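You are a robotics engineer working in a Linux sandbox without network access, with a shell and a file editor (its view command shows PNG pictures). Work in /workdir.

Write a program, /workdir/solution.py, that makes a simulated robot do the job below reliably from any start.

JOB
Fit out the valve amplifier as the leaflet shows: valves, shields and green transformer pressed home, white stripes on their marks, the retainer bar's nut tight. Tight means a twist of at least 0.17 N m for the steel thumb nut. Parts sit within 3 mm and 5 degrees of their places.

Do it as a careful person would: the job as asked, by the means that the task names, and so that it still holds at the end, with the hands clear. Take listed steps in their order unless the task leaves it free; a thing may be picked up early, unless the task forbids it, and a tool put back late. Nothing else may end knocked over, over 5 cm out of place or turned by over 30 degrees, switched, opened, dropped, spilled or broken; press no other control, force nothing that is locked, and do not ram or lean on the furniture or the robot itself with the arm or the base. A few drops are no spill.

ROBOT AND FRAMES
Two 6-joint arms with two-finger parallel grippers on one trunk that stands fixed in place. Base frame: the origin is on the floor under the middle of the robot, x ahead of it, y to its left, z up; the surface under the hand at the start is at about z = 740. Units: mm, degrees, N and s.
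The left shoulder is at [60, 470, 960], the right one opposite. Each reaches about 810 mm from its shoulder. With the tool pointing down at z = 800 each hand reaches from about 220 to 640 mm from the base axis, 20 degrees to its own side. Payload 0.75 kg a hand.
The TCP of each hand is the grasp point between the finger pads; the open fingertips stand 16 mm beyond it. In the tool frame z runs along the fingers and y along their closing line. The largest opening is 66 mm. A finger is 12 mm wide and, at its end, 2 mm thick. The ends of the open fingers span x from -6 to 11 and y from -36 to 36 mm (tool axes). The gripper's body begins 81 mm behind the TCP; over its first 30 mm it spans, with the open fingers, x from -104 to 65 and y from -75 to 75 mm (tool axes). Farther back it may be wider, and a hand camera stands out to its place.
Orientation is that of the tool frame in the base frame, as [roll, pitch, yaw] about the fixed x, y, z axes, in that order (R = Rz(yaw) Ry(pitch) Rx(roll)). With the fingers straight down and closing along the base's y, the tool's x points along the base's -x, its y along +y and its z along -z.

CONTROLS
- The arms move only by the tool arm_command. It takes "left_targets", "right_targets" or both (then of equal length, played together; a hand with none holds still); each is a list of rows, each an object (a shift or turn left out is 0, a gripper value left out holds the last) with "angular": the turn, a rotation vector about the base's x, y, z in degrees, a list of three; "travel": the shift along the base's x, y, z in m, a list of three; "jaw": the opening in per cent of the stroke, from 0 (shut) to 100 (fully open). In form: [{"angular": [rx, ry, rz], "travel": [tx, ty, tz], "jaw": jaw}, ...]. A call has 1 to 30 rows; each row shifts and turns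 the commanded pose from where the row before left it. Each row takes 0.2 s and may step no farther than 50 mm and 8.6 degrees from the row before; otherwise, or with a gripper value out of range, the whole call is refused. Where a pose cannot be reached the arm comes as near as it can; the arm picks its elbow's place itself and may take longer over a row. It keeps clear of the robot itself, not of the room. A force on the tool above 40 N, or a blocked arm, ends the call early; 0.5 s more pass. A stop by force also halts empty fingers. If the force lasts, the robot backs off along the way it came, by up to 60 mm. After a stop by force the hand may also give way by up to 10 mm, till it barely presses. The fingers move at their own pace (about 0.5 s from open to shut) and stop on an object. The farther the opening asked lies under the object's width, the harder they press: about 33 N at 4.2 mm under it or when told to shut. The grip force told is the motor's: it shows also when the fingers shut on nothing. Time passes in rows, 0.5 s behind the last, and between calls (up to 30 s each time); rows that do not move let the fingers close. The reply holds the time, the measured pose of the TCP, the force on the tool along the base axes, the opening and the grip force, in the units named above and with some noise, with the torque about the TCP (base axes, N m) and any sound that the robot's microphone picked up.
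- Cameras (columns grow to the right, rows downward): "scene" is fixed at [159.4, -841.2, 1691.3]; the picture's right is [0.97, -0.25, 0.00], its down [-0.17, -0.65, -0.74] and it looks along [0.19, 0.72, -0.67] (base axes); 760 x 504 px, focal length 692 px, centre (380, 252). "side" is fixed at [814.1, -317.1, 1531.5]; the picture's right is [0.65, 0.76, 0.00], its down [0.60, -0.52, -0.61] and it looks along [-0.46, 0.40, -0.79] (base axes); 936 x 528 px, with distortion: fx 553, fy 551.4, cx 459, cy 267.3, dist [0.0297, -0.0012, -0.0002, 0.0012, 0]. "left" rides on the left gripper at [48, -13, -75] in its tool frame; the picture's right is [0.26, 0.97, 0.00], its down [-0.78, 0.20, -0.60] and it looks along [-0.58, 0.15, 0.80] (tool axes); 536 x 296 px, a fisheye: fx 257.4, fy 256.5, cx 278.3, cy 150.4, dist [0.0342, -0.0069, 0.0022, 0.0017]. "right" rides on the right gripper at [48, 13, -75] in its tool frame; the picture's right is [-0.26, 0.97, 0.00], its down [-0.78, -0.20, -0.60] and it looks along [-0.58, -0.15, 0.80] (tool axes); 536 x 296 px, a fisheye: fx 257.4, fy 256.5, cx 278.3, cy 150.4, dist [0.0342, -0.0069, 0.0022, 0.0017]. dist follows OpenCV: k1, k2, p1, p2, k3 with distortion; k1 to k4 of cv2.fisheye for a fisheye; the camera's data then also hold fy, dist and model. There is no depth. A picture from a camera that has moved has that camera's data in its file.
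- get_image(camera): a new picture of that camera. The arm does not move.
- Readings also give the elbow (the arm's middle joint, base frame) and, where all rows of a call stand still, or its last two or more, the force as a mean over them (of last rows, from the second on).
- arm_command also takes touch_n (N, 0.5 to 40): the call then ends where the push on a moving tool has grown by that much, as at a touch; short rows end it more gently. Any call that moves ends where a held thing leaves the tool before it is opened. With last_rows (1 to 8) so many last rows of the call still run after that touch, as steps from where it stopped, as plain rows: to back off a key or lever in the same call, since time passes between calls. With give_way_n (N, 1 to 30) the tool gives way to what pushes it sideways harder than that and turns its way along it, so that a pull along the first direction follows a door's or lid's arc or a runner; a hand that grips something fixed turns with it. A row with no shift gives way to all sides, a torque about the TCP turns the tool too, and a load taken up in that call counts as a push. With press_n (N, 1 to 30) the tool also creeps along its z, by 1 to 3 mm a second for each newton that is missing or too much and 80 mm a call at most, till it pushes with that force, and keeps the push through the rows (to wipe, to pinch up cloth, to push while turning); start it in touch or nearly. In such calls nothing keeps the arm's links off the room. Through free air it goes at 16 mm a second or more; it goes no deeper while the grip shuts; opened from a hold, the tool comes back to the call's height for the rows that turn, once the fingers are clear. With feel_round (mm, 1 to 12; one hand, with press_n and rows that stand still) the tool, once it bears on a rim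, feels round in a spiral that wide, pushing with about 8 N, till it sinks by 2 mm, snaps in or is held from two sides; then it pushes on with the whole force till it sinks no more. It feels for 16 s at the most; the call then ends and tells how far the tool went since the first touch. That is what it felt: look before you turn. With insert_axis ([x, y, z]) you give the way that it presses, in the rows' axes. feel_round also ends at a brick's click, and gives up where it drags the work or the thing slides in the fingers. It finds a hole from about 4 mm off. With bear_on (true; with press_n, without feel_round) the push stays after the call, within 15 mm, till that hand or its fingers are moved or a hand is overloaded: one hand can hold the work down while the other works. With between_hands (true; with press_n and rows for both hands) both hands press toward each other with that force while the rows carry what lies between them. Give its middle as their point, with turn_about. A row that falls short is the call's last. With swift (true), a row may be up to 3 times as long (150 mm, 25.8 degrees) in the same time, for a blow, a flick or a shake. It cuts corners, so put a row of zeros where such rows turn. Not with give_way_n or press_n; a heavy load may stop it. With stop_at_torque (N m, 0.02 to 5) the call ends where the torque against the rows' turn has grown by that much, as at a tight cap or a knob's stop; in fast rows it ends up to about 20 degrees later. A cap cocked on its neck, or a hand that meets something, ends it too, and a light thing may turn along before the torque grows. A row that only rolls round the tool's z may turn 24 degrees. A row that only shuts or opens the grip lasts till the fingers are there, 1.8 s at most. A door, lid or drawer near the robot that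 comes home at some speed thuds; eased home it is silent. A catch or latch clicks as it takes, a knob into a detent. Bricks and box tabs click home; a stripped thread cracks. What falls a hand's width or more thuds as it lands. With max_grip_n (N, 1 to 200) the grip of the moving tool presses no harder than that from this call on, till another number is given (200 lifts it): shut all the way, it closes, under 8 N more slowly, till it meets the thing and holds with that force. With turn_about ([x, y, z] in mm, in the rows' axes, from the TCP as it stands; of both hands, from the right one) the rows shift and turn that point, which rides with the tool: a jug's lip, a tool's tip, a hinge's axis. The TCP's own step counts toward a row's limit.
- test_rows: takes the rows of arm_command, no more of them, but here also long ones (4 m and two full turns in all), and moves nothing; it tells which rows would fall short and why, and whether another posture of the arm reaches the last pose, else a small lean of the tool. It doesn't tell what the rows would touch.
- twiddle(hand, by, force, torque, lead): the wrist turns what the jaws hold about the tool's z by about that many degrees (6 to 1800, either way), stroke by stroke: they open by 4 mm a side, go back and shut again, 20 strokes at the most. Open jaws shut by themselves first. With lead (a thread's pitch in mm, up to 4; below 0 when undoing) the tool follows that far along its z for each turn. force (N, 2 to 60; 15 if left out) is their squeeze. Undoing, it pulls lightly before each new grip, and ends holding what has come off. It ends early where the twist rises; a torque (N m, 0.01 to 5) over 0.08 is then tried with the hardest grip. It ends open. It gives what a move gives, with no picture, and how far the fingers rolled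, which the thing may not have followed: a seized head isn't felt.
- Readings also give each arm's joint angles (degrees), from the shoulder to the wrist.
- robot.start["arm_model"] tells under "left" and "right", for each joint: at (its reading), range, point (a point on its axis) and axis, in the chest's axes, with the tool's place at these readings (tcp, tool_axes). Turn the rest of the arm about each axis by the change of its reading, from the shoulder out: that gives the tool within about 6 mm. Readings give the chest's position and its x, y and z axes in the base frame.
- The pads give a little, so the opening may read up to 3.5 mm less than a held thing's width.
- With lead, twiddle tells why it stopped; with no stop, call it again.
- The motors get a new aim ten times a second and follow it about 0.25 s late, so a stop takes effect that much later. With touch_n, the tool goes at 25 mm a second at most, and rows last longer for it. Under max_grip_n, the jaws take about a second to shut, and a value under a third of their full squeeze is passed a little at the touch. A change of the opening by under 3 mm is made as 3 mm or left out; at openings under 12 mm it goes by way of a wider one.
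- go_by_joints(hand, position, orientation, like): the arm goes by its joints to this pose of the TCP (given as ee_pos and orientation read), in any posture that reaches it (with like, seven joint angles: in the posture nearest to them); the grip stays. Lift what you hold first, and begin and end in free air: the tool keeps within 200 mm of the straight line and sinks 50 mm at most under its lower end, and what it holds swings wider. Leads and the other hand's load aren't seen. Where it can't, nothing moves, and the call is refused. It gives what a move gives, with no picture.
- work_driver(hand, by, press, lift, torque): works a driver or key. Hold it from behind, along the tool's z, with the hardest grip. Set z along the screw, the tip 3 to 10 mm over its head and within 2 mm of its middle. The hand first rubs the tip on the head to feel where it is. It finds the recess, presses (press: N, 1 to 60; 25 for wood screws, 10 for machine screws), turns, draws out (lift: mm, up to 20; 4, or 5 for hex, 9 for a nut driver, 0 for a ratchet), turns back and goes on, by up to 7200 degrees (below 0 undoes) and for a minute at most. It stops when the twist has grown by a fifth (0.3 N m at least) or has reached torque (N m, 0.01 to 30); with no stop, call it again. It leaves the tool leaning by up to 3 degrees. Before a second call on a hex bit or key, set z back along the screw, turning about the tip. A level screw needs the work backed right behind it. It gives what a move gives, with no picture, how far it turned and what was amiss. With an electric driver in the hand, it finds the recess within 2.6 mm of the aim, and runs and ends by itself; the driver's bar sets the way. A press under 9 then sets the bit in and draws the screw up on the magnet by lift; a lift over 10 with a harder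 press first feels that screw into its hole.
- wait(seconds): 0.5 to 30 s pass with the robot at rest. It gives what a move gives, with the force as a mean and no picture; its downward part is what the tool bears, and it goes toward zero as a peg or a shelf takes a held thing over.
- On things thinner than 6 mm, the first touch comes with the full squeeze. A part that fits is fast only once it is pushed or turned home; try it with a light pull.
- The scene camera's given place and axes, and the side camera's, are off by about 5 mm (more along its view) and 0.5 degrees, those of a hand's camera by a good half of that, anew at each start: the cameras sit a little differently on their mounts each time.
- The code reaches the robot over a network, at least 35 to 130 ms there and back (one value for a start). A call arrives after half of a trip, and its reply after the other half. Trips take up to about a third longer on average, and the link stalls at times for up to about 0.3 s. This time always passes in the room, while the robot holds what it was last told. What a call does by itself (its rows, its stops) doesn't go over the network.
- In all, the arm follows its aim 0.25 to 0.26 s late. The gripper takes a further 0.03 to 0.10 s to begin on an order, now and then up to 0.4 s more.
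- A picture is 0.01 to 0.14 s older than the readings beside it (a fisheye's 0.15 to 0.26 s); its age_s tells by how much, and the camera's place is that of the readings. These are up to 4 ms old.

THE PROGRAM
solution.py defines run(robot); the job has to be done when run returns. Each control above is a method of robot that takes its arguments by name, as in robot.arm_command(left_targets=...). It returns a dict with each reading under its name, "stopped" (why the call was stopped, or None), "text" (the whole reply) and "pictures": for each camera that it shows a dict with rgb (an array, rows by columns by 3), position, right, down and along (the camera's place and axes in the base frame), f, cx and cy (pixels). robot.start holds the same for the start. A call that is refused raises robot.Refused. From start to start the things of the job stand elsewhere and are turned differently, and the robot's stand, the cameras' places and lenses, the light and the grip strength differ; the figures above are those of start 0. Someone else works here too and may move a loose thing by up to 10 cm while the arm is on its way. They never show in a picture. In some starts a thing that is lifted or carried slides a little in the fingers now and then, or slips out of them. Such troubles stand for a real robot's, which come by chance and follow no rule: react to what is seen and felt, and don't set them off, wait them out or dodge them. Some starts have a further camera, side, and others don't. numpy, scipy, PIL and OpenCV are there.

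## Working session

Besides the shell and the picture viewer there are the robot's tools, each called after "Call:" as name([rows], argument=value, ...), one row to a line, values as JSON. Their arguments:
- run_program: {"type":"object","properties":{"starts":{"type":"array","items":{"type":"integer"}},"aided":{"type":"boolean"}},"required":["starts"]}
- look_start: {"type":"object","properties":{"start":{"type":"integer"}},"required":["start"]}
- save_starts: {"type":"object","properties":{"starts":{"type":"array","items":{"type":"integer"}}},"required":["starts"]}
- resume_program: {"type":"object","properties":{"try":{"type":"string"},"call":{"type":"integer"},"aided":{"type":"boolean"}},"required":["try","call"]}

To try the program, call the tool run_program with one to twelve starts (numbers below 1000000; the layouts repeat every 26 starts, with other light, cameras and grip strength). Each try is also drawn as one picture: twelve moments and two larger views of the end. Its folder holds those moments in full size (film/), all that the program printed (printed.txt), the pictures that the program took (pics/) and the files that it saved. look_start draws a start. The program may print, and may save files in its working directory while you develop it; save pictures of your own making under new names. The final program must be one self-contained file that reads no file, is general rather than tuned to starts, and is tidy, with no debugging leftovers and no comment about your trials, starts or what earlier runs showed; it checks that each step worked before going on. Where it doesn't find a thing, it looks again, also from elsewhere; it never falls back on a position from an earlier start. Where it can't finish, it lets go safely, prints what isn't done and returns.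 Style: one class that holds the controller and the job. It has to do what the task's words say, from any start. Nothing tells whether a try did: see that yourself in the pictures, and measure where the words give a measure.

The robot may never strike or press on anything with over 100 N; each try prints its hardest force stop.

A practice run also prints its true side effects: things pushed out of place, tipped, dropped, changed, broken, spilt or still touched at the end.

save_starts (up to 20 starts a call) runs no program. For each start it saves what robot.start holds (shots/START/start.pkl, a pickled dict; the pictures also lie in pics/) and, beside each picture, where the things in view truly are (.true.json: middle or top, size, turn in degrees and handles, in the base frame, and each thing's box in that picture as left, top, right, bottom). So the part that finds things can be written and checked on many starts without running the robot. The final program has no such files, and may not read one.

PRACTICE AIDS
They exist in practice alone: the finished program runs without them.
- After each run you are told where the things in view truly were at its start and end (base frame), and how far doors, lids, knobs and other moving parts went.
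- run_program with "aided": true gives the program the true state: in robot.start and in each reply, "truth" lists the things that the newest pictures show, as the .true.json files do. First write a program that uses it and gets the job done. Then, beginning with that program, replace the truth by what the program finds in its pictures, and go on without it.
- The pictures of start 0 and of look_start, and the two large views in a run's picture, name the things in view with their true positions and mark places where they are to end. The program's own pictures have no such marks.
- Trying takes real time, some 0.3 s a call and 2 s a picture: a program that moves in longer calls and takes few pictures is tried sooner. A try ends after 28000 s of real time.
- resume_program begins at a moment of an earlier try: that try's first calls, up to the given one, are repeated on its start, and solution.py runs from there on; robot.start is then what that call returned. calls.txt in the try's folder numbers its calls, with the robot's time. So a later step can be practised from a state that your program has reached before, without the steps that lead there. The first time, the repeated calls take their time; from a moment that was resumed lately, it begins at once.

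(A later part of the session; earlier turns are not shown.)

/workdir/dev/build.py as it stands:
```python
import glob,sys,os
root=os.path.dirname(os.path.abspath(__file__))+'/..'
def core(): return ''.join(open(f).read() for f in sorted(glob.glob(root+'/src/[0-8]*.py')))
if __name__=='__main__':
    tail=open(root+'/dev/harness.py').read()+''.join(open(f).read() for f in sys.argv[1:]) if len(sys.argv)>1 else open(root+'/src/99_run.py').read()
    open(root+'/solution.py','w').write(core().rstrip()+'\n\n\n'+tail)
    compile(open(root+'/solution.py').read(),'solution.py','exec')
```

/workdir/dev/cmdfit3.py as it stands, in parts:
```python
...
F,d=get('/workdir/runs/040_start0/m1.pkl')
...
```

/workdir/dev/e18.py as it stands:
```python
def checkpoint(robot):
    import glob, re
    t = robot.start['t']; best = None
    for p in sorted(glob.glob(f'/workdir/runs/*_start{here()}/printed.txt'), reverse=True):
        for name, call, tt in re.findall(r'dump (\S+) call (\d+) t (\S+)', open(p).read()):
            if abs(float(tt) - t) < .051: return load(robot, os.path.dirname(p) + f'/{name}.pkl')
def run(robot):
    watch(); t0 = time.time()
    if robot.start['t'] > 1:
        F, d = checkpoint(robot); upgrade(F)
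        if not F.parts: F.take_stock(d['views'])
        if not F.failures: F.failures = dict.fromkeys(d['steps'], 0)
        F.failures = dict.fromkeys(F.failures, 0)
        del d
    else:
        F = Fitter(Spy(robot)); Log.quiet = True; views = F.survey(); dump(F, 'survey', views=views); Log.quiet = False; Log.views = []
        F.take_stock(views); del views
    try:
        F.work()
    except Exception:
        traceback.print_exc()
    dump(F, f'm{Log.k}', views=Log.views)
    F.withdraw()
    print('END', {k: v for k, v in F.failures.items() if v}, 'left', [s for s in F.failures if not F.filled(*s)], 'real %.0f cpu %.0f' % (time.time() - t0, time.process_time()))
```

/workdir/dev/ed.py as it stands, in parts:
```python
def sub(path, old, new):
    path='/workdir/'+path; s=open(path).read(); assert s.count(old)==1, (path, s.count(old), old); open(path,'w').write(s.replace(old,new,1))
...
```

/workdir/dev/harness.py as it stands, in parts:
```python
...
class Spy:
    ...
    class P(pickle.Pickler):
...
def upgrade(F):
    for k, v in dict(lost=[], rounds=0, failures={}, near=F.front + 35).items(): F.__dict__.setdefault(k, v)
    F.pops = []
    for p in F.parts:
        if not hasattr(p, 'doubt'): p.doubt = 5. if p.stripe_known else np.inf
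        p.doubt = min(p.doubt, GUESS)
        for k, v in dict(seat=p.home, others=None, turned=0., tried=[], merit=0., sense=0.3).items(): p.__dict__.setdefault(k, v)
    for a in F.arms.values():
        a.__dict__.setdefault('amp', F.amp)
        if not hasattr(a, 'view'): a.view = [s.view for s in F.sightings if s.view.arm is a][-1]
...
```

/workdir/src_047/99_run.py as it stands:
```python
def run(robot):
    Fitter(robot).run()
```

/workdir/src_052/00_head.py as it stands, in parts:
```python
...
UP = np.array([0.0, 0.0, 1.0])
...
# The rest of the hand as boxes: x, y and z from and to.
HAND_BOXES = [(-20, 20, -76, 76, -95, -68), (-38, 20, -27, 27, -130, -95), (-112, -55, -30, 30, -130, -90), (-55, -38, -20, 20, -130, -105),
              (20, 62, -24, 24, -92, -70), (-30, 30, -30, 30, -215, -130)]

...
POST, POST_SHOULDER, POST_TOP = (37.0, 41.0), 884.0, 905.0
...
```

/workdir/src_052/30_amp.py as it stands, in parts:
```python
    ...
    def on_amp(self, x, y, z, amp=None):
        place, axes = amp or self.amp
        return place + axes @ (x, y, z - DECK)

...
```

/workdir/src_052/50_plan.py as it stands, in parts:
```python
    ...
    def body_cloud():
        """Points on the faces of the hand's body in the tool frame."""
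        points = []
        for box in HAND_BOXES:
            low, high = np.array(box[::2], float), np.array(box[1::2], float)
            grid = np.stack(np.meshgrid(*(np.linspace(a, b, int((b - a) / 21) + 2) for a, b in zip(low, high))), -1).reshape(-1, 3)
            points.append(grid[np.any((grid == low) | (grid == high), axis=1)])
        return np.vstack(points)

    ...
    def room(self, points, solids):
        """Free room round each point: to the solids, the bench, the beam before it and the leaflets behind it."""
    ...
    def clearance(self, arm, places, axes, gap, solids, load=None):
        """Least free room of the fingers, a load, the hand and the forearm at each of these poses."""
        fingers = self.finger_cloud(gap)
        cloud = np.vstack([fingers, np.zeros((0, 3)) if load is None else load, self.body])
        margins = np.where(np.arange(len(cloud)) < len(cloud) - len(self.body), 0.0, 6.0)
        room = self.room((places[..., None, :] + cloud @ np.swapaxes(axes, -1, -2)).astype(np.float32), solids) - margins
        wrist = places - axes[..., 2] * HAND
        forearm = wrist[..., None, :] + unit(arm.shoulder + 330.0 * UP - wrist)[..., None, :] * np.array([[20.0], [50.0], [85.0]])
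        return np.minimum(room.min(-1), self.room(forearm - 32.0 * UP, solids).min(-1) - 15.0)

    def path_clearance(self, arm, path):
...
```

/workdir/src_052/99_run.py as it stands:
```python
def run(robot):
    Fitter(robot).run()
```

View /workdir/shots/6/pics/000_side.png

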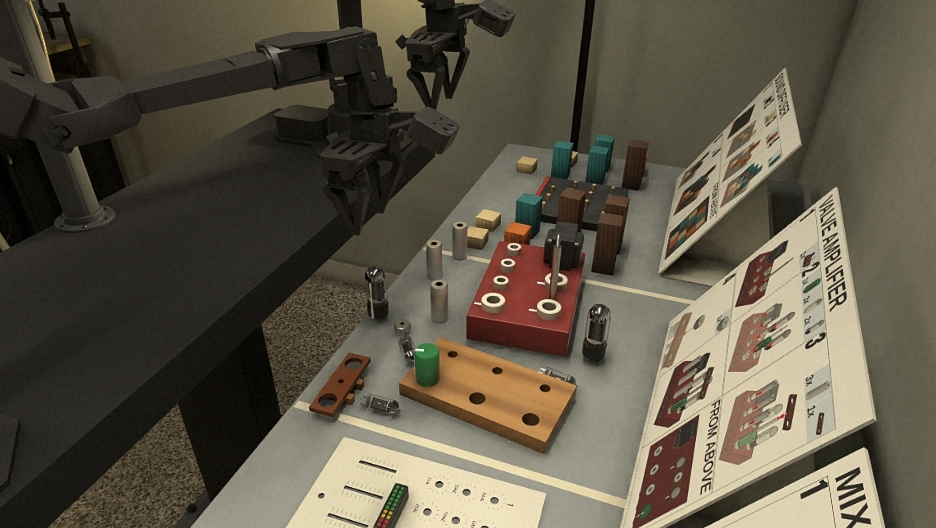

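```bash
cd /workdir/dev; export PYTHONPATH=$PYTHONPATH:.; cat pp.py; cat feas3.py; sed -n 1,14p ../src/30_amp.py; python3 vw.py 052_start32/m1 2 0 1 2 3
```

```text
from feas3 import *
mont([plot(world(int(s)),1.0) for s in sys.argv[1:]],'/tmp/m.png',3,1.0,sys.argv[1:])
from lib import *
DIRS={(1,555):65,(4,323):106,(6,611):-10,(6,406):2,(6,394):-51,(14,389):-23,(15,382):38,(17,530):-83,(18,338):150}
def world(s,flip=False):
    F,d=get('/workdir/runs/031_start0/survey.pkl'); F.parts=[]; upgrade(F); F.sightings=[]; F.field[:]=99
    for a in F.arms.values(): a.error[:]=0
    th=things(s); a=[t for t in th if t['name']=='valve amplifier'][0]
    F.amp=(np.array([*a['centre'][:2],DECK])-spin(2,a['yaw'])@(0,1,0),spin(2,a['yaw'])); F.fixtures=[]
    for t in th:
        k=KIND.get(t['name']); c=np.array(t['centre'],float); z=t['size']
        if k in SHAPES:
            fr=spin(2,t['yaw']-90*(k in STRIPES)) if t['tilt']<45 else spin(2,DIRS[s,int(c[0])]+180*flip)@spin(1,90)
            p=F.new_part(k,c-fr[:,2]*SHAPES[k].height/2,fr,1.); p.doubt=2. if k in STRIPES else GUESS; F.parts.append(p)
        elif k=='rest': F.fixtures.append(np.array([*c[:2],t['yaw'],z[0]/2,z[1]/2,0,TABLE+20]))
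        elif t['name']!='valve amplifier': F.fixtures.append(np.array([*c[:2],t['yaw'],z[0]/2,z[1]/2,0,t['foot_top_z'][1]]))
    if not any(t['name']=='valve rack' for t in th) or not any(t['name']=='wooden rest' for t in th):
        sv=[p for p in SURV if sno(p)==s]
        if sv:
            G,d=get(sv[0]); G.parts=[]; G.fixtures=[]; G.find_bench(d['views']); G.find_fixtures(d['views']); dy=wrap(bearing(G.amp[1][:,0])-a['yaw'])
            if not any(t['name']=='valve rack' for t in th):
                for r in G.fixtures: r[:2]+=(F.amp[0]-G.amp[0])[:2]; F.fixtures.append(r)
        b=F.loose('bar')[0]; F.fixtures.append(np.array([*b.foot[:2], bearing(b.frame[:, 0]), 20.0, 24.0, 0.0, TABLE + 20.0]))
    P=np.array([p.foot for p in F.parts]); F.middle=(P[:,1].min()+P[:,1].max())/2; F.back=P[:,0].max()+45; F.front=237 if P[:,0].min()<310 else 290
    return F
def plot(F,k=1.3):
    im=np.full((int(520*k),int(600*k),3),255,np.uint8)
    px=lambda p:(int((F.middle+300-p[1])*k),int((720-p[0])*k))
    for r in F.solids():
        R=spin(2,r[2])[:2,:2]; pts=np.array([px(r[:2]+R@(np.array([sx*r[3],sy*r[4]])+r[5]*compass(np.array(a))[:2])) for sx,sy,a0 in ((1,1,0),(-1,1,90),(-1,-1,180),(1,-1,270)) for a in np.arange(a0,a0+91.,30)])
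        cv2.polylines(im,[pts],True,(0,0,0))
    for p in F.parts:
        cv2.putText(im,p.kind[:2],px(p.foot),0,.45,(200,0,0)); cv2.line(im,px(p.foot),px(p.foot+p.frame[:,2]*56),(0,0,255))
    cv2.line(im,px((F.front,-900)),px((F.front,900)),(0,160,0))
    return im
def simulate(F):
    out=[]; worst=99
    for k,q in F.steps():
        if not F.loose(k): out.append(k+' none'); continue
        for _ in range(8):
            m=F.next_move(k,q); p=m.part
            if m.merit<-50: out.append('STUCK '+p.kind); worst=-99; F.put_at(p,*F.home_pose(k,q)); p.home=p.seat=q; break
            ax=p.frame.T@m.axes; lean=np.degrees(np.arctan2(np.cross(ax[:, 1], UP) @ ax[:, 2], -ax[2, 2]))
            out.append('%s%s%s%s %.0f/%.0f'%('>' if m.aside else '',p.kind[:2],'_'*int(p.frame[2,2]<.7),m.arm.side[0].upper()+'_'*bool(m.aside and m.aside[1][2,2]<.7),m.merit,lean)); worst=min(worst,m.merit)
            dest=m.aside or F.home_pose(k,q)
            if p.kind in STRIPES:
                m.arm.holds=p; p.inside=((p.foot-m.place)@m.axes,m.axes.T@p.frame); fr,mm=F.best_turn(m.arm,*dest,bool(m.aside)); m.arm.holds=None
                out[-1]+='(%.0f h%.0f)'%(bearing(dest[1].T@fr[:,0]),(m.place+m.axes@PAD-p.foot)[2]); dest=(dest[0],fr) if m.aside else dest
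            F.put_at(p,*dest); p.moves+=1
            if not m.aside: p.home=p.seat=q; break
    return worst,out
if __name__=='__main__':
  for s in map(int,sys.argv[1:]):
    t0=time.process_time(); F=world(s%100,s>=100); worst,out=simulate(F)
    print(s,'%.0fs yaw%.0f WORST %.1f'%(time.process_time()-t0,bearing(F.amp[1][:,0]),worst),' | '.join(out),flush=True)
    # ---------------------------------------------------------------- the amplifier and the calibration

    def on_amp(self, x, y, z, amp=None):
        place, axes = amp or self.amp
        return place + axes @ (x, y, z - DECK)

    def amp_solids(self, amp=None):
        """Rows of x, y, yaw, half length, half width, corner radius and top."""
        yaw = bearing((amp or self.amp)[1][:, 0])
        shapes = [((0, 1), *DECK_HALF, 0, DECK), (MAINS, *MAINS_HALF, 0, MAINS_TOP), (POST, 0, 0, 5.0, POST_SHOULDER), (POST, 0, 0, 3.0, POST_TOP)]
        shapes += [(spot, 0, 0, RINGS[kind][1], RIM) for kind, spots in SOCKETS.items() for spot in spots]
        return np.array([[*self.on_amp(*spot, DECK, amp)[:2], yaw, *rest] for spot, *rest in shapes])

    @staticmethod
```

```bash
cd /workdir/dev; export PYTHONPATH=$PYTHONPATH:.; cat > /tmp/p3.py <<'E'
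from ed import *
sub('src/50_plan.py','''        return np.minimum(room.min(-1), self.room(forearm - 32.0 * UP, solids).min(-1) - 15.0)
''','''        return np.minimum(np.minimum(room.min(-1), self.room(forearm - 32.0 * UP, solids).min(-1) - 15.0), self.post_room(places, axes) - 4.0)

    def post_room(self, places, axes):
        """From the hand's body to the post, which is thin enough to pass between the points of its cloud."""
        points = (self.on_amp(*POST, POST_TOP - 4.0) - np.arange(0.0, 100.0, 16.0)[:, None] * UP - places[..., None, :]) @ axes
        outside = np.maximum(HAND_BOXES[:, ::2] - points[..., None, :], points[..., None, :] - HAND_BOXES[:, 1::2])
        return np.min(np.linalg.norm(np.maximum(outside, 0.0), axis=-1) + np.minimum(outside.max(-1), 0.0), axis=(-1, -2)) - 5.0
''')
sub('src/00_head.py','''HAND_BOXES = [(-20, 20, -76, 76, -95, -68), (-38, 20, -27, 27, -130, -95), (-112, -55, -30, 30, -130, -90), (-55, -38, -20, 20, -130, -105),
              (20, 62, -24, 24, -92, -70), (-30, 30, -30, 30, -215, -130)]''','''HAND_BOXES = np.array([(-20, 20, -76, 76, -95, -68), (-38, 20, -27, 27, -130, -95), (-112, -55, -30, 30, -130, -90),
                       (-55, -38, -20, 20, -130, -105), (20, 62, -24, 24, -92, -70), (-30, 30, -30, 30, -215, -130)], float)''')
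sub('src/50_plan.py','''        for box in HAND_BOXES:
            low, high = np.array(box[::2], float), np.array(box[1::2], float)
''','''        for low, high in zip(HAND_BOXES[:, ::2], HAND_BOXES[:, 1::2]):
''')
sub('dev/feas3.py','''F.front=237 if P[:,0].min()<310 else 290''','''F.front=237 if P[:,0].min()<300 else 290; F.near=max(F.front+35,P[:,0].min()+10)''')
E
python3 /tmp/p3.py; sed -i 's/TABLE+20\]/TABLE+13]/; s/TABLE + 20.0\]/TABLE + 13.0]/' feas3.py; (OMP_NUM_THREADS=1 python3 feas3.py 6 10 18 > /tmp/f1.txt 2>&1 &  OMP_NUM_THREADS=1 python3 feas3.py 1 15 0 > /tmp/f2.txt 2>&1; wait); cat /tmp/f1.txt /tmp/f2.txt
```

```text
Traceback (most recent call last):
  File "/workdir/dev/feas3.py", line 52, in <module>
    t0=time.process_time(); F=world(s%100,s>=100); worst,out=simulate(F)
                              ~~~~~^^^^^^^^^^^^^^
  File "/workdir/dev/feas3.py", line 4, in world
    F,d=get('/workdir/runs/031_start0/survey.pkl'); F.parts=[]; upgrade(F); F.sightings=[]; F.field[:]=99
                                                                ~~~~~~~^^^
  File "<string>", line 253, in upgrade
AttributeError: 'Fitter' object has no attribute 'front'
Traceback (most recent call last):
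  File "/workdir/dev/feas3.py", line 52, in <module>
    t0=time.process_time(); F=world(s%100,s>=100); worst,out=simulate(F)
                              ~~~~~^^^^^^^^^^^^^^
  File "/workdir/dev/feas3.py", line 4, in world
    F,d=get('/workdir/runs/031_start0/survey.pkl'); F.parts=[]; upgrade(F); F.sightings=[]; F.field[:]=99
                                                                ~~~~~~~^^^
  File "<string>", line 253, in upgrade
AttributeError: 'Fitter' object has no attribute 'front'
```

```bash
cd /workdir/dev; export PYTHONPATH=$PYTHONPATH:.; sed -i 's/near=F.front + 35/near=getattr(F, "front", 240) + 35/' harness.py; (OMP_NUM_THREADS=1 python3 feas3.py 6 10 18 > /tmp/f1.txt 2>&1 &  OMP_NUM_THREADS=1 python3 feas3.py 1 15 0 > /tmp/f2.txt 2>&1; wait); cat /tmp/f1.txt /tmp/f2.txt
```

```text
6 218s yaw-85 WORST -21.1 >laL -3/40(-105 h59) | laL 7/35(0 h74) | grL 10/35(23 h54) | >sm_R 4/70 | smL 10/25 | >sm_R 3/60 | smL 10/30 | >sm_R_ -21/120 | >sm_R_ 5/95 | >sm_R 6/65 | smL 10/30 | laL 11/20(0 h59) | shL 9/15 | shL 9/15 | shL 9/15 | baL 6/30 | nuL 5/25
10 75s yaw-13 WORST 1.3 >laR 2/30(-15 h44) | >laR 2/30(-0 h59) | >laR 2/15(-0 h74) | laL 1/55(-0 h74) | laL 9/40(-0 h59) | grR 10/35(-0 h54) | smR 10/25 | smR 10/15 | smR 11/15 | shR 8/25 | shR 9/20 | shR 9/15 | >baR 3/0 | baL 3/40 | nuR 2/45
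18 126s yaw-88 WORST 2.9 laL 7/40(7 h74) | grL 11/15(-0 h42) | smL 10/15 | >smR 3/60 | smL 10/15 | >baL 7/0 | sm_L 4/-70 | laL 8/40(-0 h59) | shL 8/15 | shL 9/15 | >shR 6/50 | shL 9/15 | baL 6/5 | nuL 7/5
1 152s yaw76 WORST -0.7 smL 9/40 | smL 10/15 | >sm_R_ -1/125 | >sm_R_ 2/115 | sm_L 3/-50 | >laR 11/15(-23 h74) | >grR 10/35(82 h42) | grL 9/5(75 h54) | laL 7/40(-90 h59) | laL 10/10(15 h74) | shL 9/10 | shL 9/20 | shL 9/15 | baL 6/15 | nuL 7/0
15 163s yaw-174 WORST 0.6 >laR 8/20(-60 h59) | laR 6/30(-0 h74) | >smR 5/15 | >smL 6/15 | smL 6/45 | >smR 9/15 | smL 9/35 | >sm_R_ 1/95 | sm_R 8/50 | grR 10/40(-0 h42) | laR 10/20(-30 h59) | >shR 5/30 | shL 4/45 | shL 8/40 | shL 8/30 | baR 6/25 | nuR 4/30
0 64s yaw-93 WORST 4.4 >laR 11/25(-38 h59) | >laR 9/35(105 h59) | laL 8/20(105 h59) | smR 8/45 | laR 11/30(-0 h44) | grR 10/15(-0 h42) | smR 8/30 | smL 11/15 | shL 9/15 | shL 9/15 | shL 9/15 | baL 6/30 | nuL 4/25
```

```bash
cd /workdir/dev; python3 build.py e18.py
```

```text
(no output)
```

Call:
run_program(starts=[52,53,56,57,59,60,61,63,64,66,69,71], aided=true)

```text
start 52: the program ran to its end; ended at 1600 s after 1011 calls; force stops 0; side effects: none; picture: runs/053_start52/film.png
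truly, at the start (base frame, mm): valve amplifier middle [461.0, 57.0, 822.0], turned -93.0 degrees; retainer bar middle [317.0, -125.0, 756.0], turned -80.0 degrees; large valve middle [610.0, -66.0, 787.0], turned -35.0 degrees; large valve middle [622.0, -154.0, 787.0], turned 85.0 degrees; small valve middle [604.0, -13.0, 768.0], turned -164.0 degrees; small valve middle [271.0, -24.0, 768.0], turned -52.0 degrees; small valve middle [561.0, -206.0, 768.0], turned 65.0 degrees; green transformer middle [393.0, -161.0, 781.0], turned -65.0 degrees; valve shield middle [309.0, 85.0, 773.0], turned 87.0 degrees; valve shield middle [326.0, 140.0, 773.0], turned -177.0 degrees; valve shield middle [342.0, 202.0, 773.0], turned 31.0 degrees; steel thumb nut middle [263.0, 230.0, 747.0], turned -92.0 degrees; orange block middle [410.0, 263.0, 765.0], turned -94.0 degrees; short cream block middle [330.0, 263.0, 752.0], turned -90.0 degrees; orange block middle [490.0, 263.0, 765.0], turned -88.0 degrees; teal block middle [410.0, 337.0, 777.0], turned -98.0 degrees
truly, at the end (base frame, mm): valve amplifier middle [461.0, 57.0, 822.0], turned -93.0 degrees; retainer bar middle [500.0, 17.0, 888.0], turned -93.0 degrees; large valve middle [501.0, 55.0, 840.0], turned -94.0 degrees; large valve middle [497.0, -19.0, 840.0], turned -90.0 degrees; small valve middle [418.0, 33.0, 824.0], turned -145.0 degrees; small valve middle [423.0, 137.0, 824.0], turned -178.0 degrees; small valve middle [420.0, 85.0, 824.0], turned 47.0 degrees; green transformer middle [415.0, -21.0, 823.0], turned -88.0 degrees; valve shield middle [423.0, 137.0, 823.0], turned 22.0 degrees; valve shield middle [420.0, 85.0, 823.0], turned 170.0 degrees; valve shield middle [418.0, 33.0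, 823.0], turned 79.0 degrees; steel thumb nut middle [499.0, 18.0, 899.0], turned -73.0 degrees; teal block middle [410.0, 337.0, 777.0], turned -98.0 degrees; tall brown block middle [490.0, 337.0, 790.0], turned -97.0 degrees; short cream block middle [330.0, 337.0, 752.0], turned -97.0 degrees; open mixer middle [475.0, -540.0, 770.0], turned -90.0 degrees
in row 9 (left hand): the torque grew by the amount asked; the commanded pose is now the measured one
  #961 stroke(1) STOP stopped in row 9 (left hand): the torque grew by the amount asked; the commanded pose is now the measured one turned -45 -64.0 turn 48.0 off [-0.1,0.6,-0.5] Tz -0.26
  #969 regrip(8) 64 gap 24.5
  swivel raised: the left arm was stopped: stopped in row 5 (left hand): the torque grew by the amount asked; the commanded pose is now the measured one
  #970 stroke(1) STOP stopped in row 5 (left hand): the torque grew by the amount asked; the commanded pose is now the measured one turned -20 -84.0 turn 28.0 off [1.4,-1.,0.3] Tz -0.14
  #971 swivel(1) -64.0 turn -34.8 off [-0.8,-0.5,-0.5] Tz 0.41
  #979 regrip(8) 84 gap 24.5
  #980 swivel(1) -84.0 turn -118.1 off [-0.4,-0.9,-1.] Tz 0.33
  #990 regrip(10) 84 gap 24.5
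  swivel raised: the left arm was stopped: stopped in row 7 (left hand): the torque grew by the amount asked; the commanded pose is now the measured one
  #991 stroke(1) STOP stopped in row 7 (left hand): the torque grew by the amount asked; the commanded pose is now the measured one turned -25 -84.0 turn -142.9 off [-1.1,0.8,-0.2] Tz -0.06
  swivel raised: the left arm was stopped: stopped in row 11 (left hand): the torque grew by the amount asked; the commanded pose is now the measured one
  #992 stroke(1) STOP stopped in row 11 (left hand): the torque grew by the amount asked; the commanded pose is now the measured one turned -45 -60.0 turn 172.0 off [0.6,-0.5,-0.5] Tz -0.11
  #1000 settle(1) MISS [0.2,-0.4,-1.9]
  #1001 regrip(9) 72 gap 24.5
  swivel raised: the left arm was stopped: stopped in row 6 (left hand): the torque grew by the amount asked; the commanded pose is now the measured one
  #1002 stroke(1) STOP stopped in row 6 (left hand): the torque grew by the amount asked; the commanded pose is now the measured one turned -26 -88.0 turn 145.8 off [-2.6,1.6,-0.5] Tz -0.20
  swivel raised: the left arm was stopped: stopped in row 3 (left hand): the torque grew by the amount asked; the commanded pose is now the measured one
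  #1003 stroke(1) STOP stopped in row 3 (left hand): the torque grew by the amount asked; the commanded pose is now the measured one turned -2 -60.0 turn 143.9 off [-2.1,1.6,-0.4] Tz -0.21
  #1006 advance(353) state vaam:822/-93 reba:888/-93 lava:840/-94 lava:840/-90 smva:824 smva:824 smva:824 grtr:823/-88 vash:823 vash:823 vash:823 stnu:899
dump m13 call 1006 t 1592.7
END {} left [] real 2927 cpu 116

start 53: the program ran to its end; ended at 1480 s after 862 calls; force stops 0; side effects: none; picture: runs/053_start53/film.png
truly, at the start (base frame, mm): valve amplifier middle [495.0, 150.0, 822.0], turned 76.0 degrees; retainer bar middle [312.0, -110.0, 756.0], turned -100.0 degrees; large valve middle [468.0, -111.0, 798.0], turned -125.0 degrees; large valve middle [543.0, -111.0, 798.0], turned -40.0 degrees; small valve middle [356.0, 67.0, 768.0], turned 139.0 degrees; small valve middle [377.0, -154.0, 768.0], turned 110.0 degrees; small valve middle [555.0, 6.0, 751.0], turned -25.0 degrees; green transformer middle [614.0, -61.0, 770.0], turned 165.0 degrees; valve shield middle [304.0, 124.0, 773.0], turned -176.0 degrees; valve shield middle [309.0, 38.0, 773.0], turned -170.0 degrees; valve shield middle [304.0, 202.0, 773.0], turned -27.0 degrees; steel thumb nut middle [359.0, 255.0, 747.0], turned -136.0 degrees; orange block middle [410.0, 313.0, 765.0], turned -94.0 degrees; wooden rest middle [312.0, -110.0, 746.0], turned -10.0 degrees; short cream block middle [330.0, 313.0, 752.0], turned -90.0 degrees; teal block middle [410.0, 387.0, 777.0], turned -98.0 degrees
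truly, at the end (base frame, mm): valve amplifier middle [495.0, 150.0, 822.0], turned 76.0 degrees; retainer bar middle [466.0, 196.0, 888.0], turned -105.0 degrees; large valve middle [456.0, 160.0, 840.0], turned 79.0 degrees; large valve middle [475.0, 232.0, 840.0], turned 75.0 degrees; small valve middle [529.0, 115.0, 824.0], turned 38.0 degrees; small valve middle [516.0, 64.0, 824.0], turned 87.0 degrees; small valve middle [542.0, 165.0, 824.0], turned 111.0 degrees; green transformer middle [556.0, 217.0, 823.0], turned 74.0 degrees; valve shield middle [516.0, 64.0, 823.0], turned 116.0 degrees; valve shield middle [542.0, 165.0, 823.0], turned 137.0 degrees; valve shield middle [529.0, 115.0, 823.0], turned 6.0 degrees; steel thumb nut middle [465.0, 196.0, 899.0], turned -170.0 degrees; teal block middle [410.0, 387.0, 777.0], turned -98.0 degrees; tall brown block middle [490.0, 387.0, 790.0], turned -97.0 degrees; short cream block middle [330.0, 387.0, 752.0], turned -97.0 degrees; open mixer middle [475.0, -490.0, 770.0], turned -90.0 degrees
ouch_down(2) [0.2,-0.,1.5]
  #688 land(9) True [0.4,-1.2,-7.5]
  #689 swivel(1) -96.0 turn -177.8 off [0.7,-1.3,-0.2] Tz 0.02
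  #699 regrip(10) 150 gap 24.3
  #700 swivel(1) -150.0 turn 32.3 off [-2.2,0.4,-0.1] Tz 0.00
  #712 regrip(12) 150 gap 24.3
  #713 swivel(1) -150.0 turn -117.6 off [1.8,-0.4,-0.2] Tz 0.02
  #722 regrip(9) 150 gap 24.3
  #723 swivel(1) -150.0 turn 92.6 off [-0.4,0.3,-0.3] Tz 0.02
  #732 regrip(9) 146 gap 23.7
  #733 swivel(1) -148.0 turn -55.5 off [0.6,-0.2,-0.5] Tz 0.02
  #742 settle(2) MISS [-0.5,0.3,-2.5]
  #744 regrip(11) 150 gap 24.3
  #745 swivel(1) -148.0 turn 156.8 off [-0.2,0.2,-0.5] Tz 0.02
  #753 settle(1) MISS [-1.1,-0.5,0.4]
  #754 regrip(9) 146 gap 24.3
  #755 swivel(1) -148.0 turn 8.7 off [0.2,-0.2,-0.4] Tz 0.03
  #764 regrip(9) 150 gap 22.7
  #765 swivel(1) -150.0 turn -141.3 off [-0.1,0.3,-0.4] Tz 0.02
  #774 regrip(9) 150 gap 24.3
  #775 swivel(1) -150.0 turn 69.2 off [0.4,0.1,-0.3] Tz 0.02
  #784 regrip(9) 150 gap 24.3
  #785 swivel(1) -150.0 turn -80.8 off [-0.3,-0.2,-0.4] Tz 0.04
  #794 regrip(9) 150 gap 22.7
  #795 swivel(1) -150.0 turn 129.1 off [0.2,-0.1,-0.4] Tz 0.05
  #803 settle(1) MISS [-0.8,-0.2,-2.6]
  #806 regrip(11) 150 gap 24.3
  #807 swivel(1) -150.0 turn -21.0 off [-0.,0.2,-0.4] Tz 0.04
  #817 regrip(10) 150 gap 24.3
  #818 swivel(1) -150.0 turn -170.7 off [0.1,-0.,-0.1] Tz 0.05
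  #830 regrip(12) 150 gap 23.0
  #831 swivel(1) -150.0 turn 39.4 off [-0.1,0.2,-0.8] Tz 0.00
  #841 regrip(10) 150 gap 24.3
  #842 swivel(1) -150.0 turn -110.2 off [0.2,-0.1,-0.4] Tz 0.14
  #852 regrip(10) 150 gap 24.3
  swivel raised: the left arm was stopped: stopped in row 7 (left hand): the torque grew by the amount asked; the commanded pose is now the measured one
  #853 stroke(1) STOP stopped in row 7 (left hand): the torque grew by the amount asked; the commanded pose is now the measured one turned -36 -150.0 turn -146.4 off [0.2,-0.8,-0.6] Tz -0.25
  swivel raised: the left arm was stopped: stopped in row 3 (left hand): the torque grew by the amount asked; the commanded pose is now the measured one
  #854 stroke(1) STOP stopped in row 3 (left hand): the torque grew by the amount asked; the commanded pose is now the measured one turned -2 -116.0 turn -148.5 off [0.1,-0.7,-0.7] Tz -0.22
  #857 advance(194) state vaam:822/76 reba:888/-105 lava:840/79 lava:840/75 smva:824 smva:824 smva:824 grtr:823/74 vash:823 vash:823 vash:823 stnu:899
dump m15 call 857 t 1472.3
END {('large', (0.0, 41.0)): 1} left [] real 2982 cpu 164

start 56: the program ran to its end; ended at 1728 s after 1045 calls; force stops 0; side effects: none; picture: runs/053_start56/film.png
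truly, at the start (base frame, mm): valve amplifier middle [443.0, 32.0, 822.0], turned -89.0 degrees; retainer bar middle [311.0, -213.0, 756.0], turned -95.0 degrees; large valve middle [577.0, -50.0, 787.0], turned -12.0 degrees; large valve middle [623.0, -200.0, 787.0], turned -35.0 degrees; small valve middle [573.0, 5.0, 768.0], turned -175.0 degrees; small valve middle [323.0, -129.0, 750.0], turned -164.0 degrees; small valve middle [269.0, -30.0, 768.0], turned 47.0 degrees; green transformer middle [390.0, -205.0, 781.0], turned -69.0 degrees; valve shield middle [338.0, -73.0, 773.0], turned 17.0 degrees; valve shield middle [306.0, 76.0, 773.0], turned -37.0 degrees; valve shield middle [318.0, 21.0, 773.0], turned 84.0 degrees; steel thumb nut middle [285.0, -86.0, 747.0], turned 180.0 degrees; orange block middle [410.0, 213.0, 765.0], turned -94.0 degrees; short cream block middle [330.0, 213.0, 752.0], turned -90.0 degrees; teal block middle [410.0, 287.0, 777.0], turned -98.0 degrees; short cream block middle [330.0, 287.0, 752.0], turned -97.0 degrees
truly, at the end (base frame, mm): valve amplifier middle [443.0, 32.0, 822.0], turned -88.0 degrees; retainer bar middle [485.0, -3.0, 888.0], turned -89.0 degrees; large valve middle [483.0, 33.0, 840.0], turned -87.0 degrees; large valve middle [485.0, -41.0, 839.0], turned -87.0 degrees; small valve middle [401.0, 57.0, 824.0], turned 107.0 degrees; small valve middle [399.0, 109.0, 824.0], turned 85.0 degrees; small valve middle [402.0, 5.0, 824.0], turned 137.0 degrees; green transformer middle [403.0, -49.0, 823.0], turned -86.0 degrees; valve shield middle [399.0, 109.0, 823.0], turned 18.0 degrees; valve shield middle [401.0, 57.0, 823.0], turned 178.0 degrees; valve shield middle [402.0, 5.0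, 823.0], turned 67.0 degrees; steel thumb nut middle [484.0, -4.0, 899.0], turned -178.0 degrees; teal block middle [410.0, 287.0, 777.0], turned -98.0 degrees; teal block middle [410.0, 573.0, 777.0], turned -89.0 degrees; tall brown block middle [490.0, 287.0, 790.0], turned -97.0 degrees; dowelled board middle [480.0, 430.0, 755.0], turned -90.0 degrees
5
  #901 regrip(9) 96 gap 24.2
  #902 swivel(1) -96.0 turn 9.6 off [0.1,-0.,-0.4] Tz 0.20
  #911 regrip(9) 96 gap 23.4
  #912 swivel(1) -96.0 turn -86.6 off [-0.1,-0.6,-0.3] Tz 0.20
  #918 settle(1) MISS [1.3,-1.8,0.3]
  #921 regrip(9) 96 gap 22.9
  #922 swivel(1) -96.0 turn 177.5 off [-0.,0.4,-0.1] Tz 0.21
  #930 regrip(8) 96 gap 23.7
  #931 swivel(1) -96.0 turn 81.4 off [0.2,0.2,-0.3] Tz 0.20
  #940 regrip(9) 96 gap 23.7
  #941 swivel(1) -96.0 turn -14.5 off [0.2,0.8,-0.4] Tz 0.20
  #952 regrip(11) 100 gap 24.2
  #953 swivel(1) -100.0 turn -114.9 off [-0.1,-0.9,-0.3] Tz 0.22
  #963 regrip(10) 96 gap 24.4
  #964 swivel(1) -92.0 turn 152.9 off [0.1,-0.1,-0.3] Tz 0.23
  #974 regrip(10) 92 gap 24.4
  #975 swivel(1) -92.0 turn 61.2 off [-0.2,-0.,-0.3] Tz 0.22
  #983 regrip(8) 92 gap 24.4
  #984 swivel(1) -96.0 turn -34.9 off [0.,-0.,-0.3] Tz 0.26
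  #994 regrip(10) 100 gap 23.9
  #995 swivel(1) -100.0 turn -134.3 off [0.2,-0.2,-0.2] Tz 0.28
  #1004 regrip(9) 100 gap 22.9
  #1005 swivel(1) -100.0 turn 126.7 off [0.2,0.3,0.] Tz 0.25
  #1014 regrip(9) 96 gap 23.7
  #1015 swivel(1) -96.0 turn 31.8 off [-0.2,0.4,-0.4] Tz 0.45
  #1026 regrip(11) 96 gap 23.1
  swivel raised: the left arm was stopped: stopped in row 19 (left hand): the torque grew by the amount asked; the commanded pose is now the measured one
  #1027 stroke(1) STOP stopped in row 19 (left hand): the torque grew by the amount asked; the commanded pose is now the measured one turned -94 -96.0 turn -62.5 off [-0.1,4.,-0.4] Tz 0.02
  #1035 regrip(8) 96 gap 22.9
  swivel raised: the left arm was stopped: stopped in row 10 (left hand): the torque grew by the amount asked; the commanded pose is now the measured one
  #1036 stroke(1) STOP stopped in row 10 (left hand): the torque grew by the amount asked; the commanded pose is now the measured one turned -47 -100.0 turn -109.5 off [-2.3,1.3,-1.6] Tz -0.18
  swivel raised: the left arm was stopped: stopped in row 3 (left hand): the torque grew by the amount asked; the commanded pose is now the measured one
  #1037 stroke(1) STOP stopped in row 3 (left hand): the torque grew by the amount asked; the commanded pose is now the measured one turned -4 -52.0 turn -114.0 off [-1.5,1.,-2.2] Tz -0.06
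  #1040 advance(291) state vaam:822/-88 reba:888/-89 lava:840/-87 lava:839/-87 smva:824 smva:824 smva:824 grtr:823/-86 vash:823 vash:823 vash:823 stnu:899
dump m16 call 1040 t 1720.8
END {('small', (-78.0, -41.0)): 1, ('large', (74.0, 41.0)): 1} left [] real 3179 cpu 183

start 57: the program ran to its end; ended at 1825 s after 1118 calls; force stops 0; side effects: none; picture: runs/053_start57/film.png
truly, at the start (base frame, mm): valve amplifier middle [471.0, -9.0, 822.0], turned 88.0 degrees; retainer bar middle [302.0, -235.0, 756.0], turned -93.0 degrees; large valve middle [259.0, -131.0, 787.0], turned -158.0 degrees; large valve middle [321.0, -64.0, 787.0], turned -115.0 degrees; small valve middle [355.0, -124.0, 782.0], turned 151.0 degrees; small valve middle [345.0, -204.0, 768.0], turned 36.0 degrees; small valve middle [591.0, -159.0, 768.0], turned -47.0 degrees; green transformer middle [393.0, -261.0, 781.0], turned -65.0 degrees; valve shield middle [278.0, -7.0, 773.0], turned -10.0 degrees; valve shield middle [275.0, 159.0, 773.0], turned 63.0 degrees; valve shield middle [330.0, 54.0, 773.0], turned 132.0 degrees; steel thumb nut middle [351.0, -121.0, 747.0], turned 106.0 degrees; orange block middle [410.0, 163.0, 765.0], turned -94.0 degrees; short cream block middle [330.0, 163.0, 752.0], turned -90.0 degrees; teal block middle [410.0, 237.0, 777.0], turned -98.0 degrees; short cream block middle [330.0, 237.0, 752.0], turned -97.0 degrees
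truly, at the end (base frame, mm): valve amplifier middle [469.0, -8.0, 822.0], turned 88.0 degrees; retainer bar middle [431.0, 29.0, 888.0], turned 88.0 degrees; large valve middle [432.0, 67.0, 840.0], turned 89.0 degrees; large valve middle [430.0, -7.0, 840.0], turned 88.0 degrees; small valve middle [510.0, -36.0, 824.0], turned 140.0 degrees; small valve middle [509.0, -87.0, 824.0], turned 108.0 degrees; small valve middle [512.0, 17.0, 825.0], turned -40.0 degrees; green transformer middle [514.0, 71.0, 823.0], turned 90.0 degrees; valve shield middle [511.0, -35.0, 823.0], turned -29.0 degrees; valve shield middle [512.0, 17.0, 823.0], turned 60.0 degrees; valve shield middle [509.0, -87.0, 823.0], turned -154.0 degrees; steel thumb nut middle [431.0, 30.0, 899.0], turned 117.0 degrees; teal block middle [410.0, 523.0, 777.0], turned -88.0 degrees; short cream block middle [330.0, 523.0, 752.0], turned -93.0 degrees; dowelled board middle [480.0, 380.0, 755.0], turned -90.0 degrees; mixer faceplate middle [465.0, -425.0, 751.0], turned -88.0 degrees
 106.0 off [1.3,0.1,-0.2] Tz 0.24
  #982 regrip(8) 96 gap 23.8
  #983 swivel(1) -96.0 turn 9.6 off [-0.1,0.1,-0.3] Tz 0.18
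  #994 regrip(11) 96 gap 23.5
  #995 swivel(1) -96.0 turn -85.8 off [-1.2,-0.1,-0.4] Tz 0.22
  #1004 regrip(9) 96 gap 23.8
  #1005 swivel(1) -96.0 turn 177.9 off [1.,0.4,-0.3] Tz 0.16
  #1013 regrip(8) 96 gap 23.5
  #1014 swivel(1) -96.0 turn 81.6 off [0.4,0.,0.1] Tz 0.26
  #1023 regrip(9) 96 gap 23.8
  #1024 swivel(1) -96.0 turn -14.5 off [0.8,0.1,-0.2] Tz 0.23
  #1033 regrip(9) 96 gap 23.5
  #1034 swivel(1) -96.0 turn -110.6 off [-0.8,-0.1,-0.2] Tz 0.19
  #1045 regrip(11) 96 gap 23.8
  #1046 swivel(1) -96.0 turn 153.4 off [0.3,0.3,-0.4] Tz 0.18
  #1055 regrip(9) 96 gap 23.5
  #1056 swivel(1) -96.0 turn 57.4 off [0.2,0.,-0.3] Tz 0.20
  #1065 regrip(9) 96 gap 23.8
  #1066 swivel(1) -96.0 turn -39.2 off [1.3,0.1,-0.1] Tz 0.17
  #1074 regrip(8) 100 gap 24.2
  #1075 swivel(1) -96.0 turn -135.0 off [-0.7,-0.1,0.] Tz 0.20
  #1087 regrip(12) 92 gap 24.2
  #1088 swivel(1) -92.0 turn 133.9 off [-1.3,-0.1,-0.8] Tz 0.47
  #1097 regrip(9) 92 gap 24.4
  #1098 swivel(1) -96.0 turn 38.5 off [1.1,0.2,-1.] Tz 0.43
  #1107 regrip(9) 96 gap 24.4
  swivel raised: the right arm was stopped: stopped in row 8 (right hand): the torque grew by the amount asked; the commanded pose is now the measured one
  #1108 stroke(1) STOP stopped in row 8 (right hand): the torque grew by the amount asked; the commanded pose is now the measured one turned -31 -96.0 turn 7.2 off [-1.,-1.9,-0.9] Tz -0.01
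  swivel raised: the right arm was stopped: stopped in row 10 (right hand): the torque grew by the amount asked; the commanded pose is now the measured one
  #1109 stroke(1) STOP stopped in row 10 (right hand): the torque grew by the amount asked; the commanded pose is now the measured one turned -46 -68.0 turn -38.5 off [-0.2,0.7,-2.8] Tz -0.25
  swivel raised: the right arm was stopped: stopped in row 3 (right hand): the torque grew by the amount asked; the commanded pose is now the measured one
  #1110 stroke(1) STOP stopped in row 3 (right hand): the torque grew by the amount asked; the commanded pose is now the measured one turned -1 -20.0 turn -39.8 off [-0.2,0.1,-3.] Tz -0.08
  #1113 advance(308) state vaam:822/88 reba:888/88 lava:840/89 lava:840/88 smva:824 smva:824 smva:825 grtr:823/90 vash:823 vash:823 vash:823 stnu:899
dump m22 call 1113 t 1817.3
END {('large', (0.0, 41.0)): 1, ('shield', (26.0, -41.0)): 2, ('shield', (-78.0, -41.0)): 1} left [] real 3388 cpu 107

start 59: the program ran to its end; ended at 1227 s after 707 calls; force stops 1, the hardest at 40 N; side effects: none; picture: runs/053_start59/film.png
truly, at the start (base frame, mm): valve amplifier middle [483.0, 169.0, 822.0], turned 170.0 degrees; retainer bar middle [290.0, -72.0, 756.0], turned -93.0 degrees; large valve middle [333.0, 33.0, 787.0], turned 1.0 degrees; large valve middle [611.0, -95.0, 787.0], turned 159.0 degrees; small valve middle [299.0, -174.0, 768.0], turned -128.0 degrees; small valve middle [286.0, 40.0, 768.0], turned 45.0 degrees; small valve middle [321.0, 139.0, 768.0], turned 172.0 degrees; green transformer middle [383.0, -124.0, 781.0], turned -63.0 degrees; valve shield middle [312.0, 264.0, 773.0], turned 1.0 degrees; valve shield middle [581.0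, 10.0, 773.0], turned -50.0 degrees; valve shield middle [418.0, 15.0, 773.0], turned 97.0 degrees; steel thumb nut middle [282.0, 16.0, 747.0], turned 136.0 degrees; wooden rest middle [290.0, -72.0, 746.0], turned -3.0 degrees; valve rack middle [456.0, -91.0, 751.0], turned -88.0 degrees; orange block middle [410.0, 313.0, 765.0], turned -94.0 degrees; short cream block middle [330.0, 313.0, 752.0], turned -90.0 degrees
truly, at the end (base frame, mm): valve amplifier middle [483.0, 169.0, 822.0], turned 170.0 degrees; retainer bar middle [441.0, 136.0, 888.0], turned -10.0 degrees; large valve middle [403.0, 142.0, 840.0], turned 168.0 degrees; large valve middle [476.0, 130.0, 840.0], turned 170.0 degrees; small valve middle [567.0, 197.0, 824.0], turned -160.0 degrees; small valve middle [465.0, 215.0, 824.0], turned -2.0 degrees; small valve middle [516.0, 206.0, 824.0], turned 96.0 degrees; green transformer middle [411.0, 224.0, 823.0], turned 170.0 degrees; valve shield middle [516.0, 206.0, 823.0], turned -13.0 degrees; valve shield middle [567.0, 197.0, 823.0], turned 102.0 degrees; valve shield middle [465.0, 215.0, 823.0], turned 50.0 degrees; steel thumb nut middle [440.0, 136.0, 899.0], turned 89.0 degrees; teal block middle [410.0, 387.0, 777.0], turned -98.0 degrees; tall brown block middle [490.0, 387.0, 790.0], turned -97.0 degrees; orange block middle [410.0, 313.0, 765.0], turned -94.0 degrees; open mixer middle [475.0, -490.0, 770.0], turned -90.0 degrees
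 558 t 880.9
  #558 next_move(0) ==== nut (37.0, 41.0): nut at [438.,139.,897.] left merit 9.9 lean 10 head -53 h 17 aside None t 881
  #561 sight_again(0) fit 0.63 share 0.79 n 131 off [0.8,-1.4,-2.8] [-0.1,0.2,-0.2]
  #565 settle(2) MISS [0.3,-0.2,-2.9]
  #566 sight_again(0) fit 0.66 share 0.80 n 297 off [0.6,-0.8,-1.8] [-0.2,0.1,-0.2]
  #568 settle(2) MISS [0.3,0.,1.8]
  #570 swivel(1) -148.0 turn -146.8 off [-2.3,1.5,-0.9] Tz 0.07
  #578 regrip(8) 150 gap 22.8
  #579 swivel(1) -150.0 turn 63.5 off [0.2,0.,-0.5] Tz 0.10
  #589 regrip(10) 150 gap 24.2
  #590 swivel(1) -150.0 turn -86.3 off [0.2,0.1,-0.6] Tz 0.10
  #598 regrip(8) 150 gap 24.2
  #599 swivel(1) -150.0 turn 123.8 off [0.1,-0.1,-0.8] Tz 0.13
  #608 regrip(9) 150 gap 22.8
  #609 swivel(1) -150.0 turn -26.1 off [-0.1,0.1,-0.9] Tz 0.07
  #618 regrip(9) 150 gap 24.2
  #619 swivel(1) -150.0 turn -176.0 off [-0.1,0.1,-0.8] Tz 0.07
  #628 regrip(9) 150 gap 24.5
  #629 swivel(1) -150.0 turn 34.1 off [0.2,0.2,-0.8] Tz 0.07
  #638 regrip(9) 150 gap 22.8
  #639 swivel(1) -150.0 turn -115.8 off [0.1,-0.1,-0.6] Tz 0.05
  #648 regrip(9) 150 gap 24.2
  #649 swivel(1) -150.0 turn 94.5 off [-0.2,0.2,-0.9] Tz 0.09
  #658 regrip(9) 146 gap 24.5
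  #659 swivel(1) -148.0 turn -53.3 off [0.2,-0.1,-0.9] Tz 0.07
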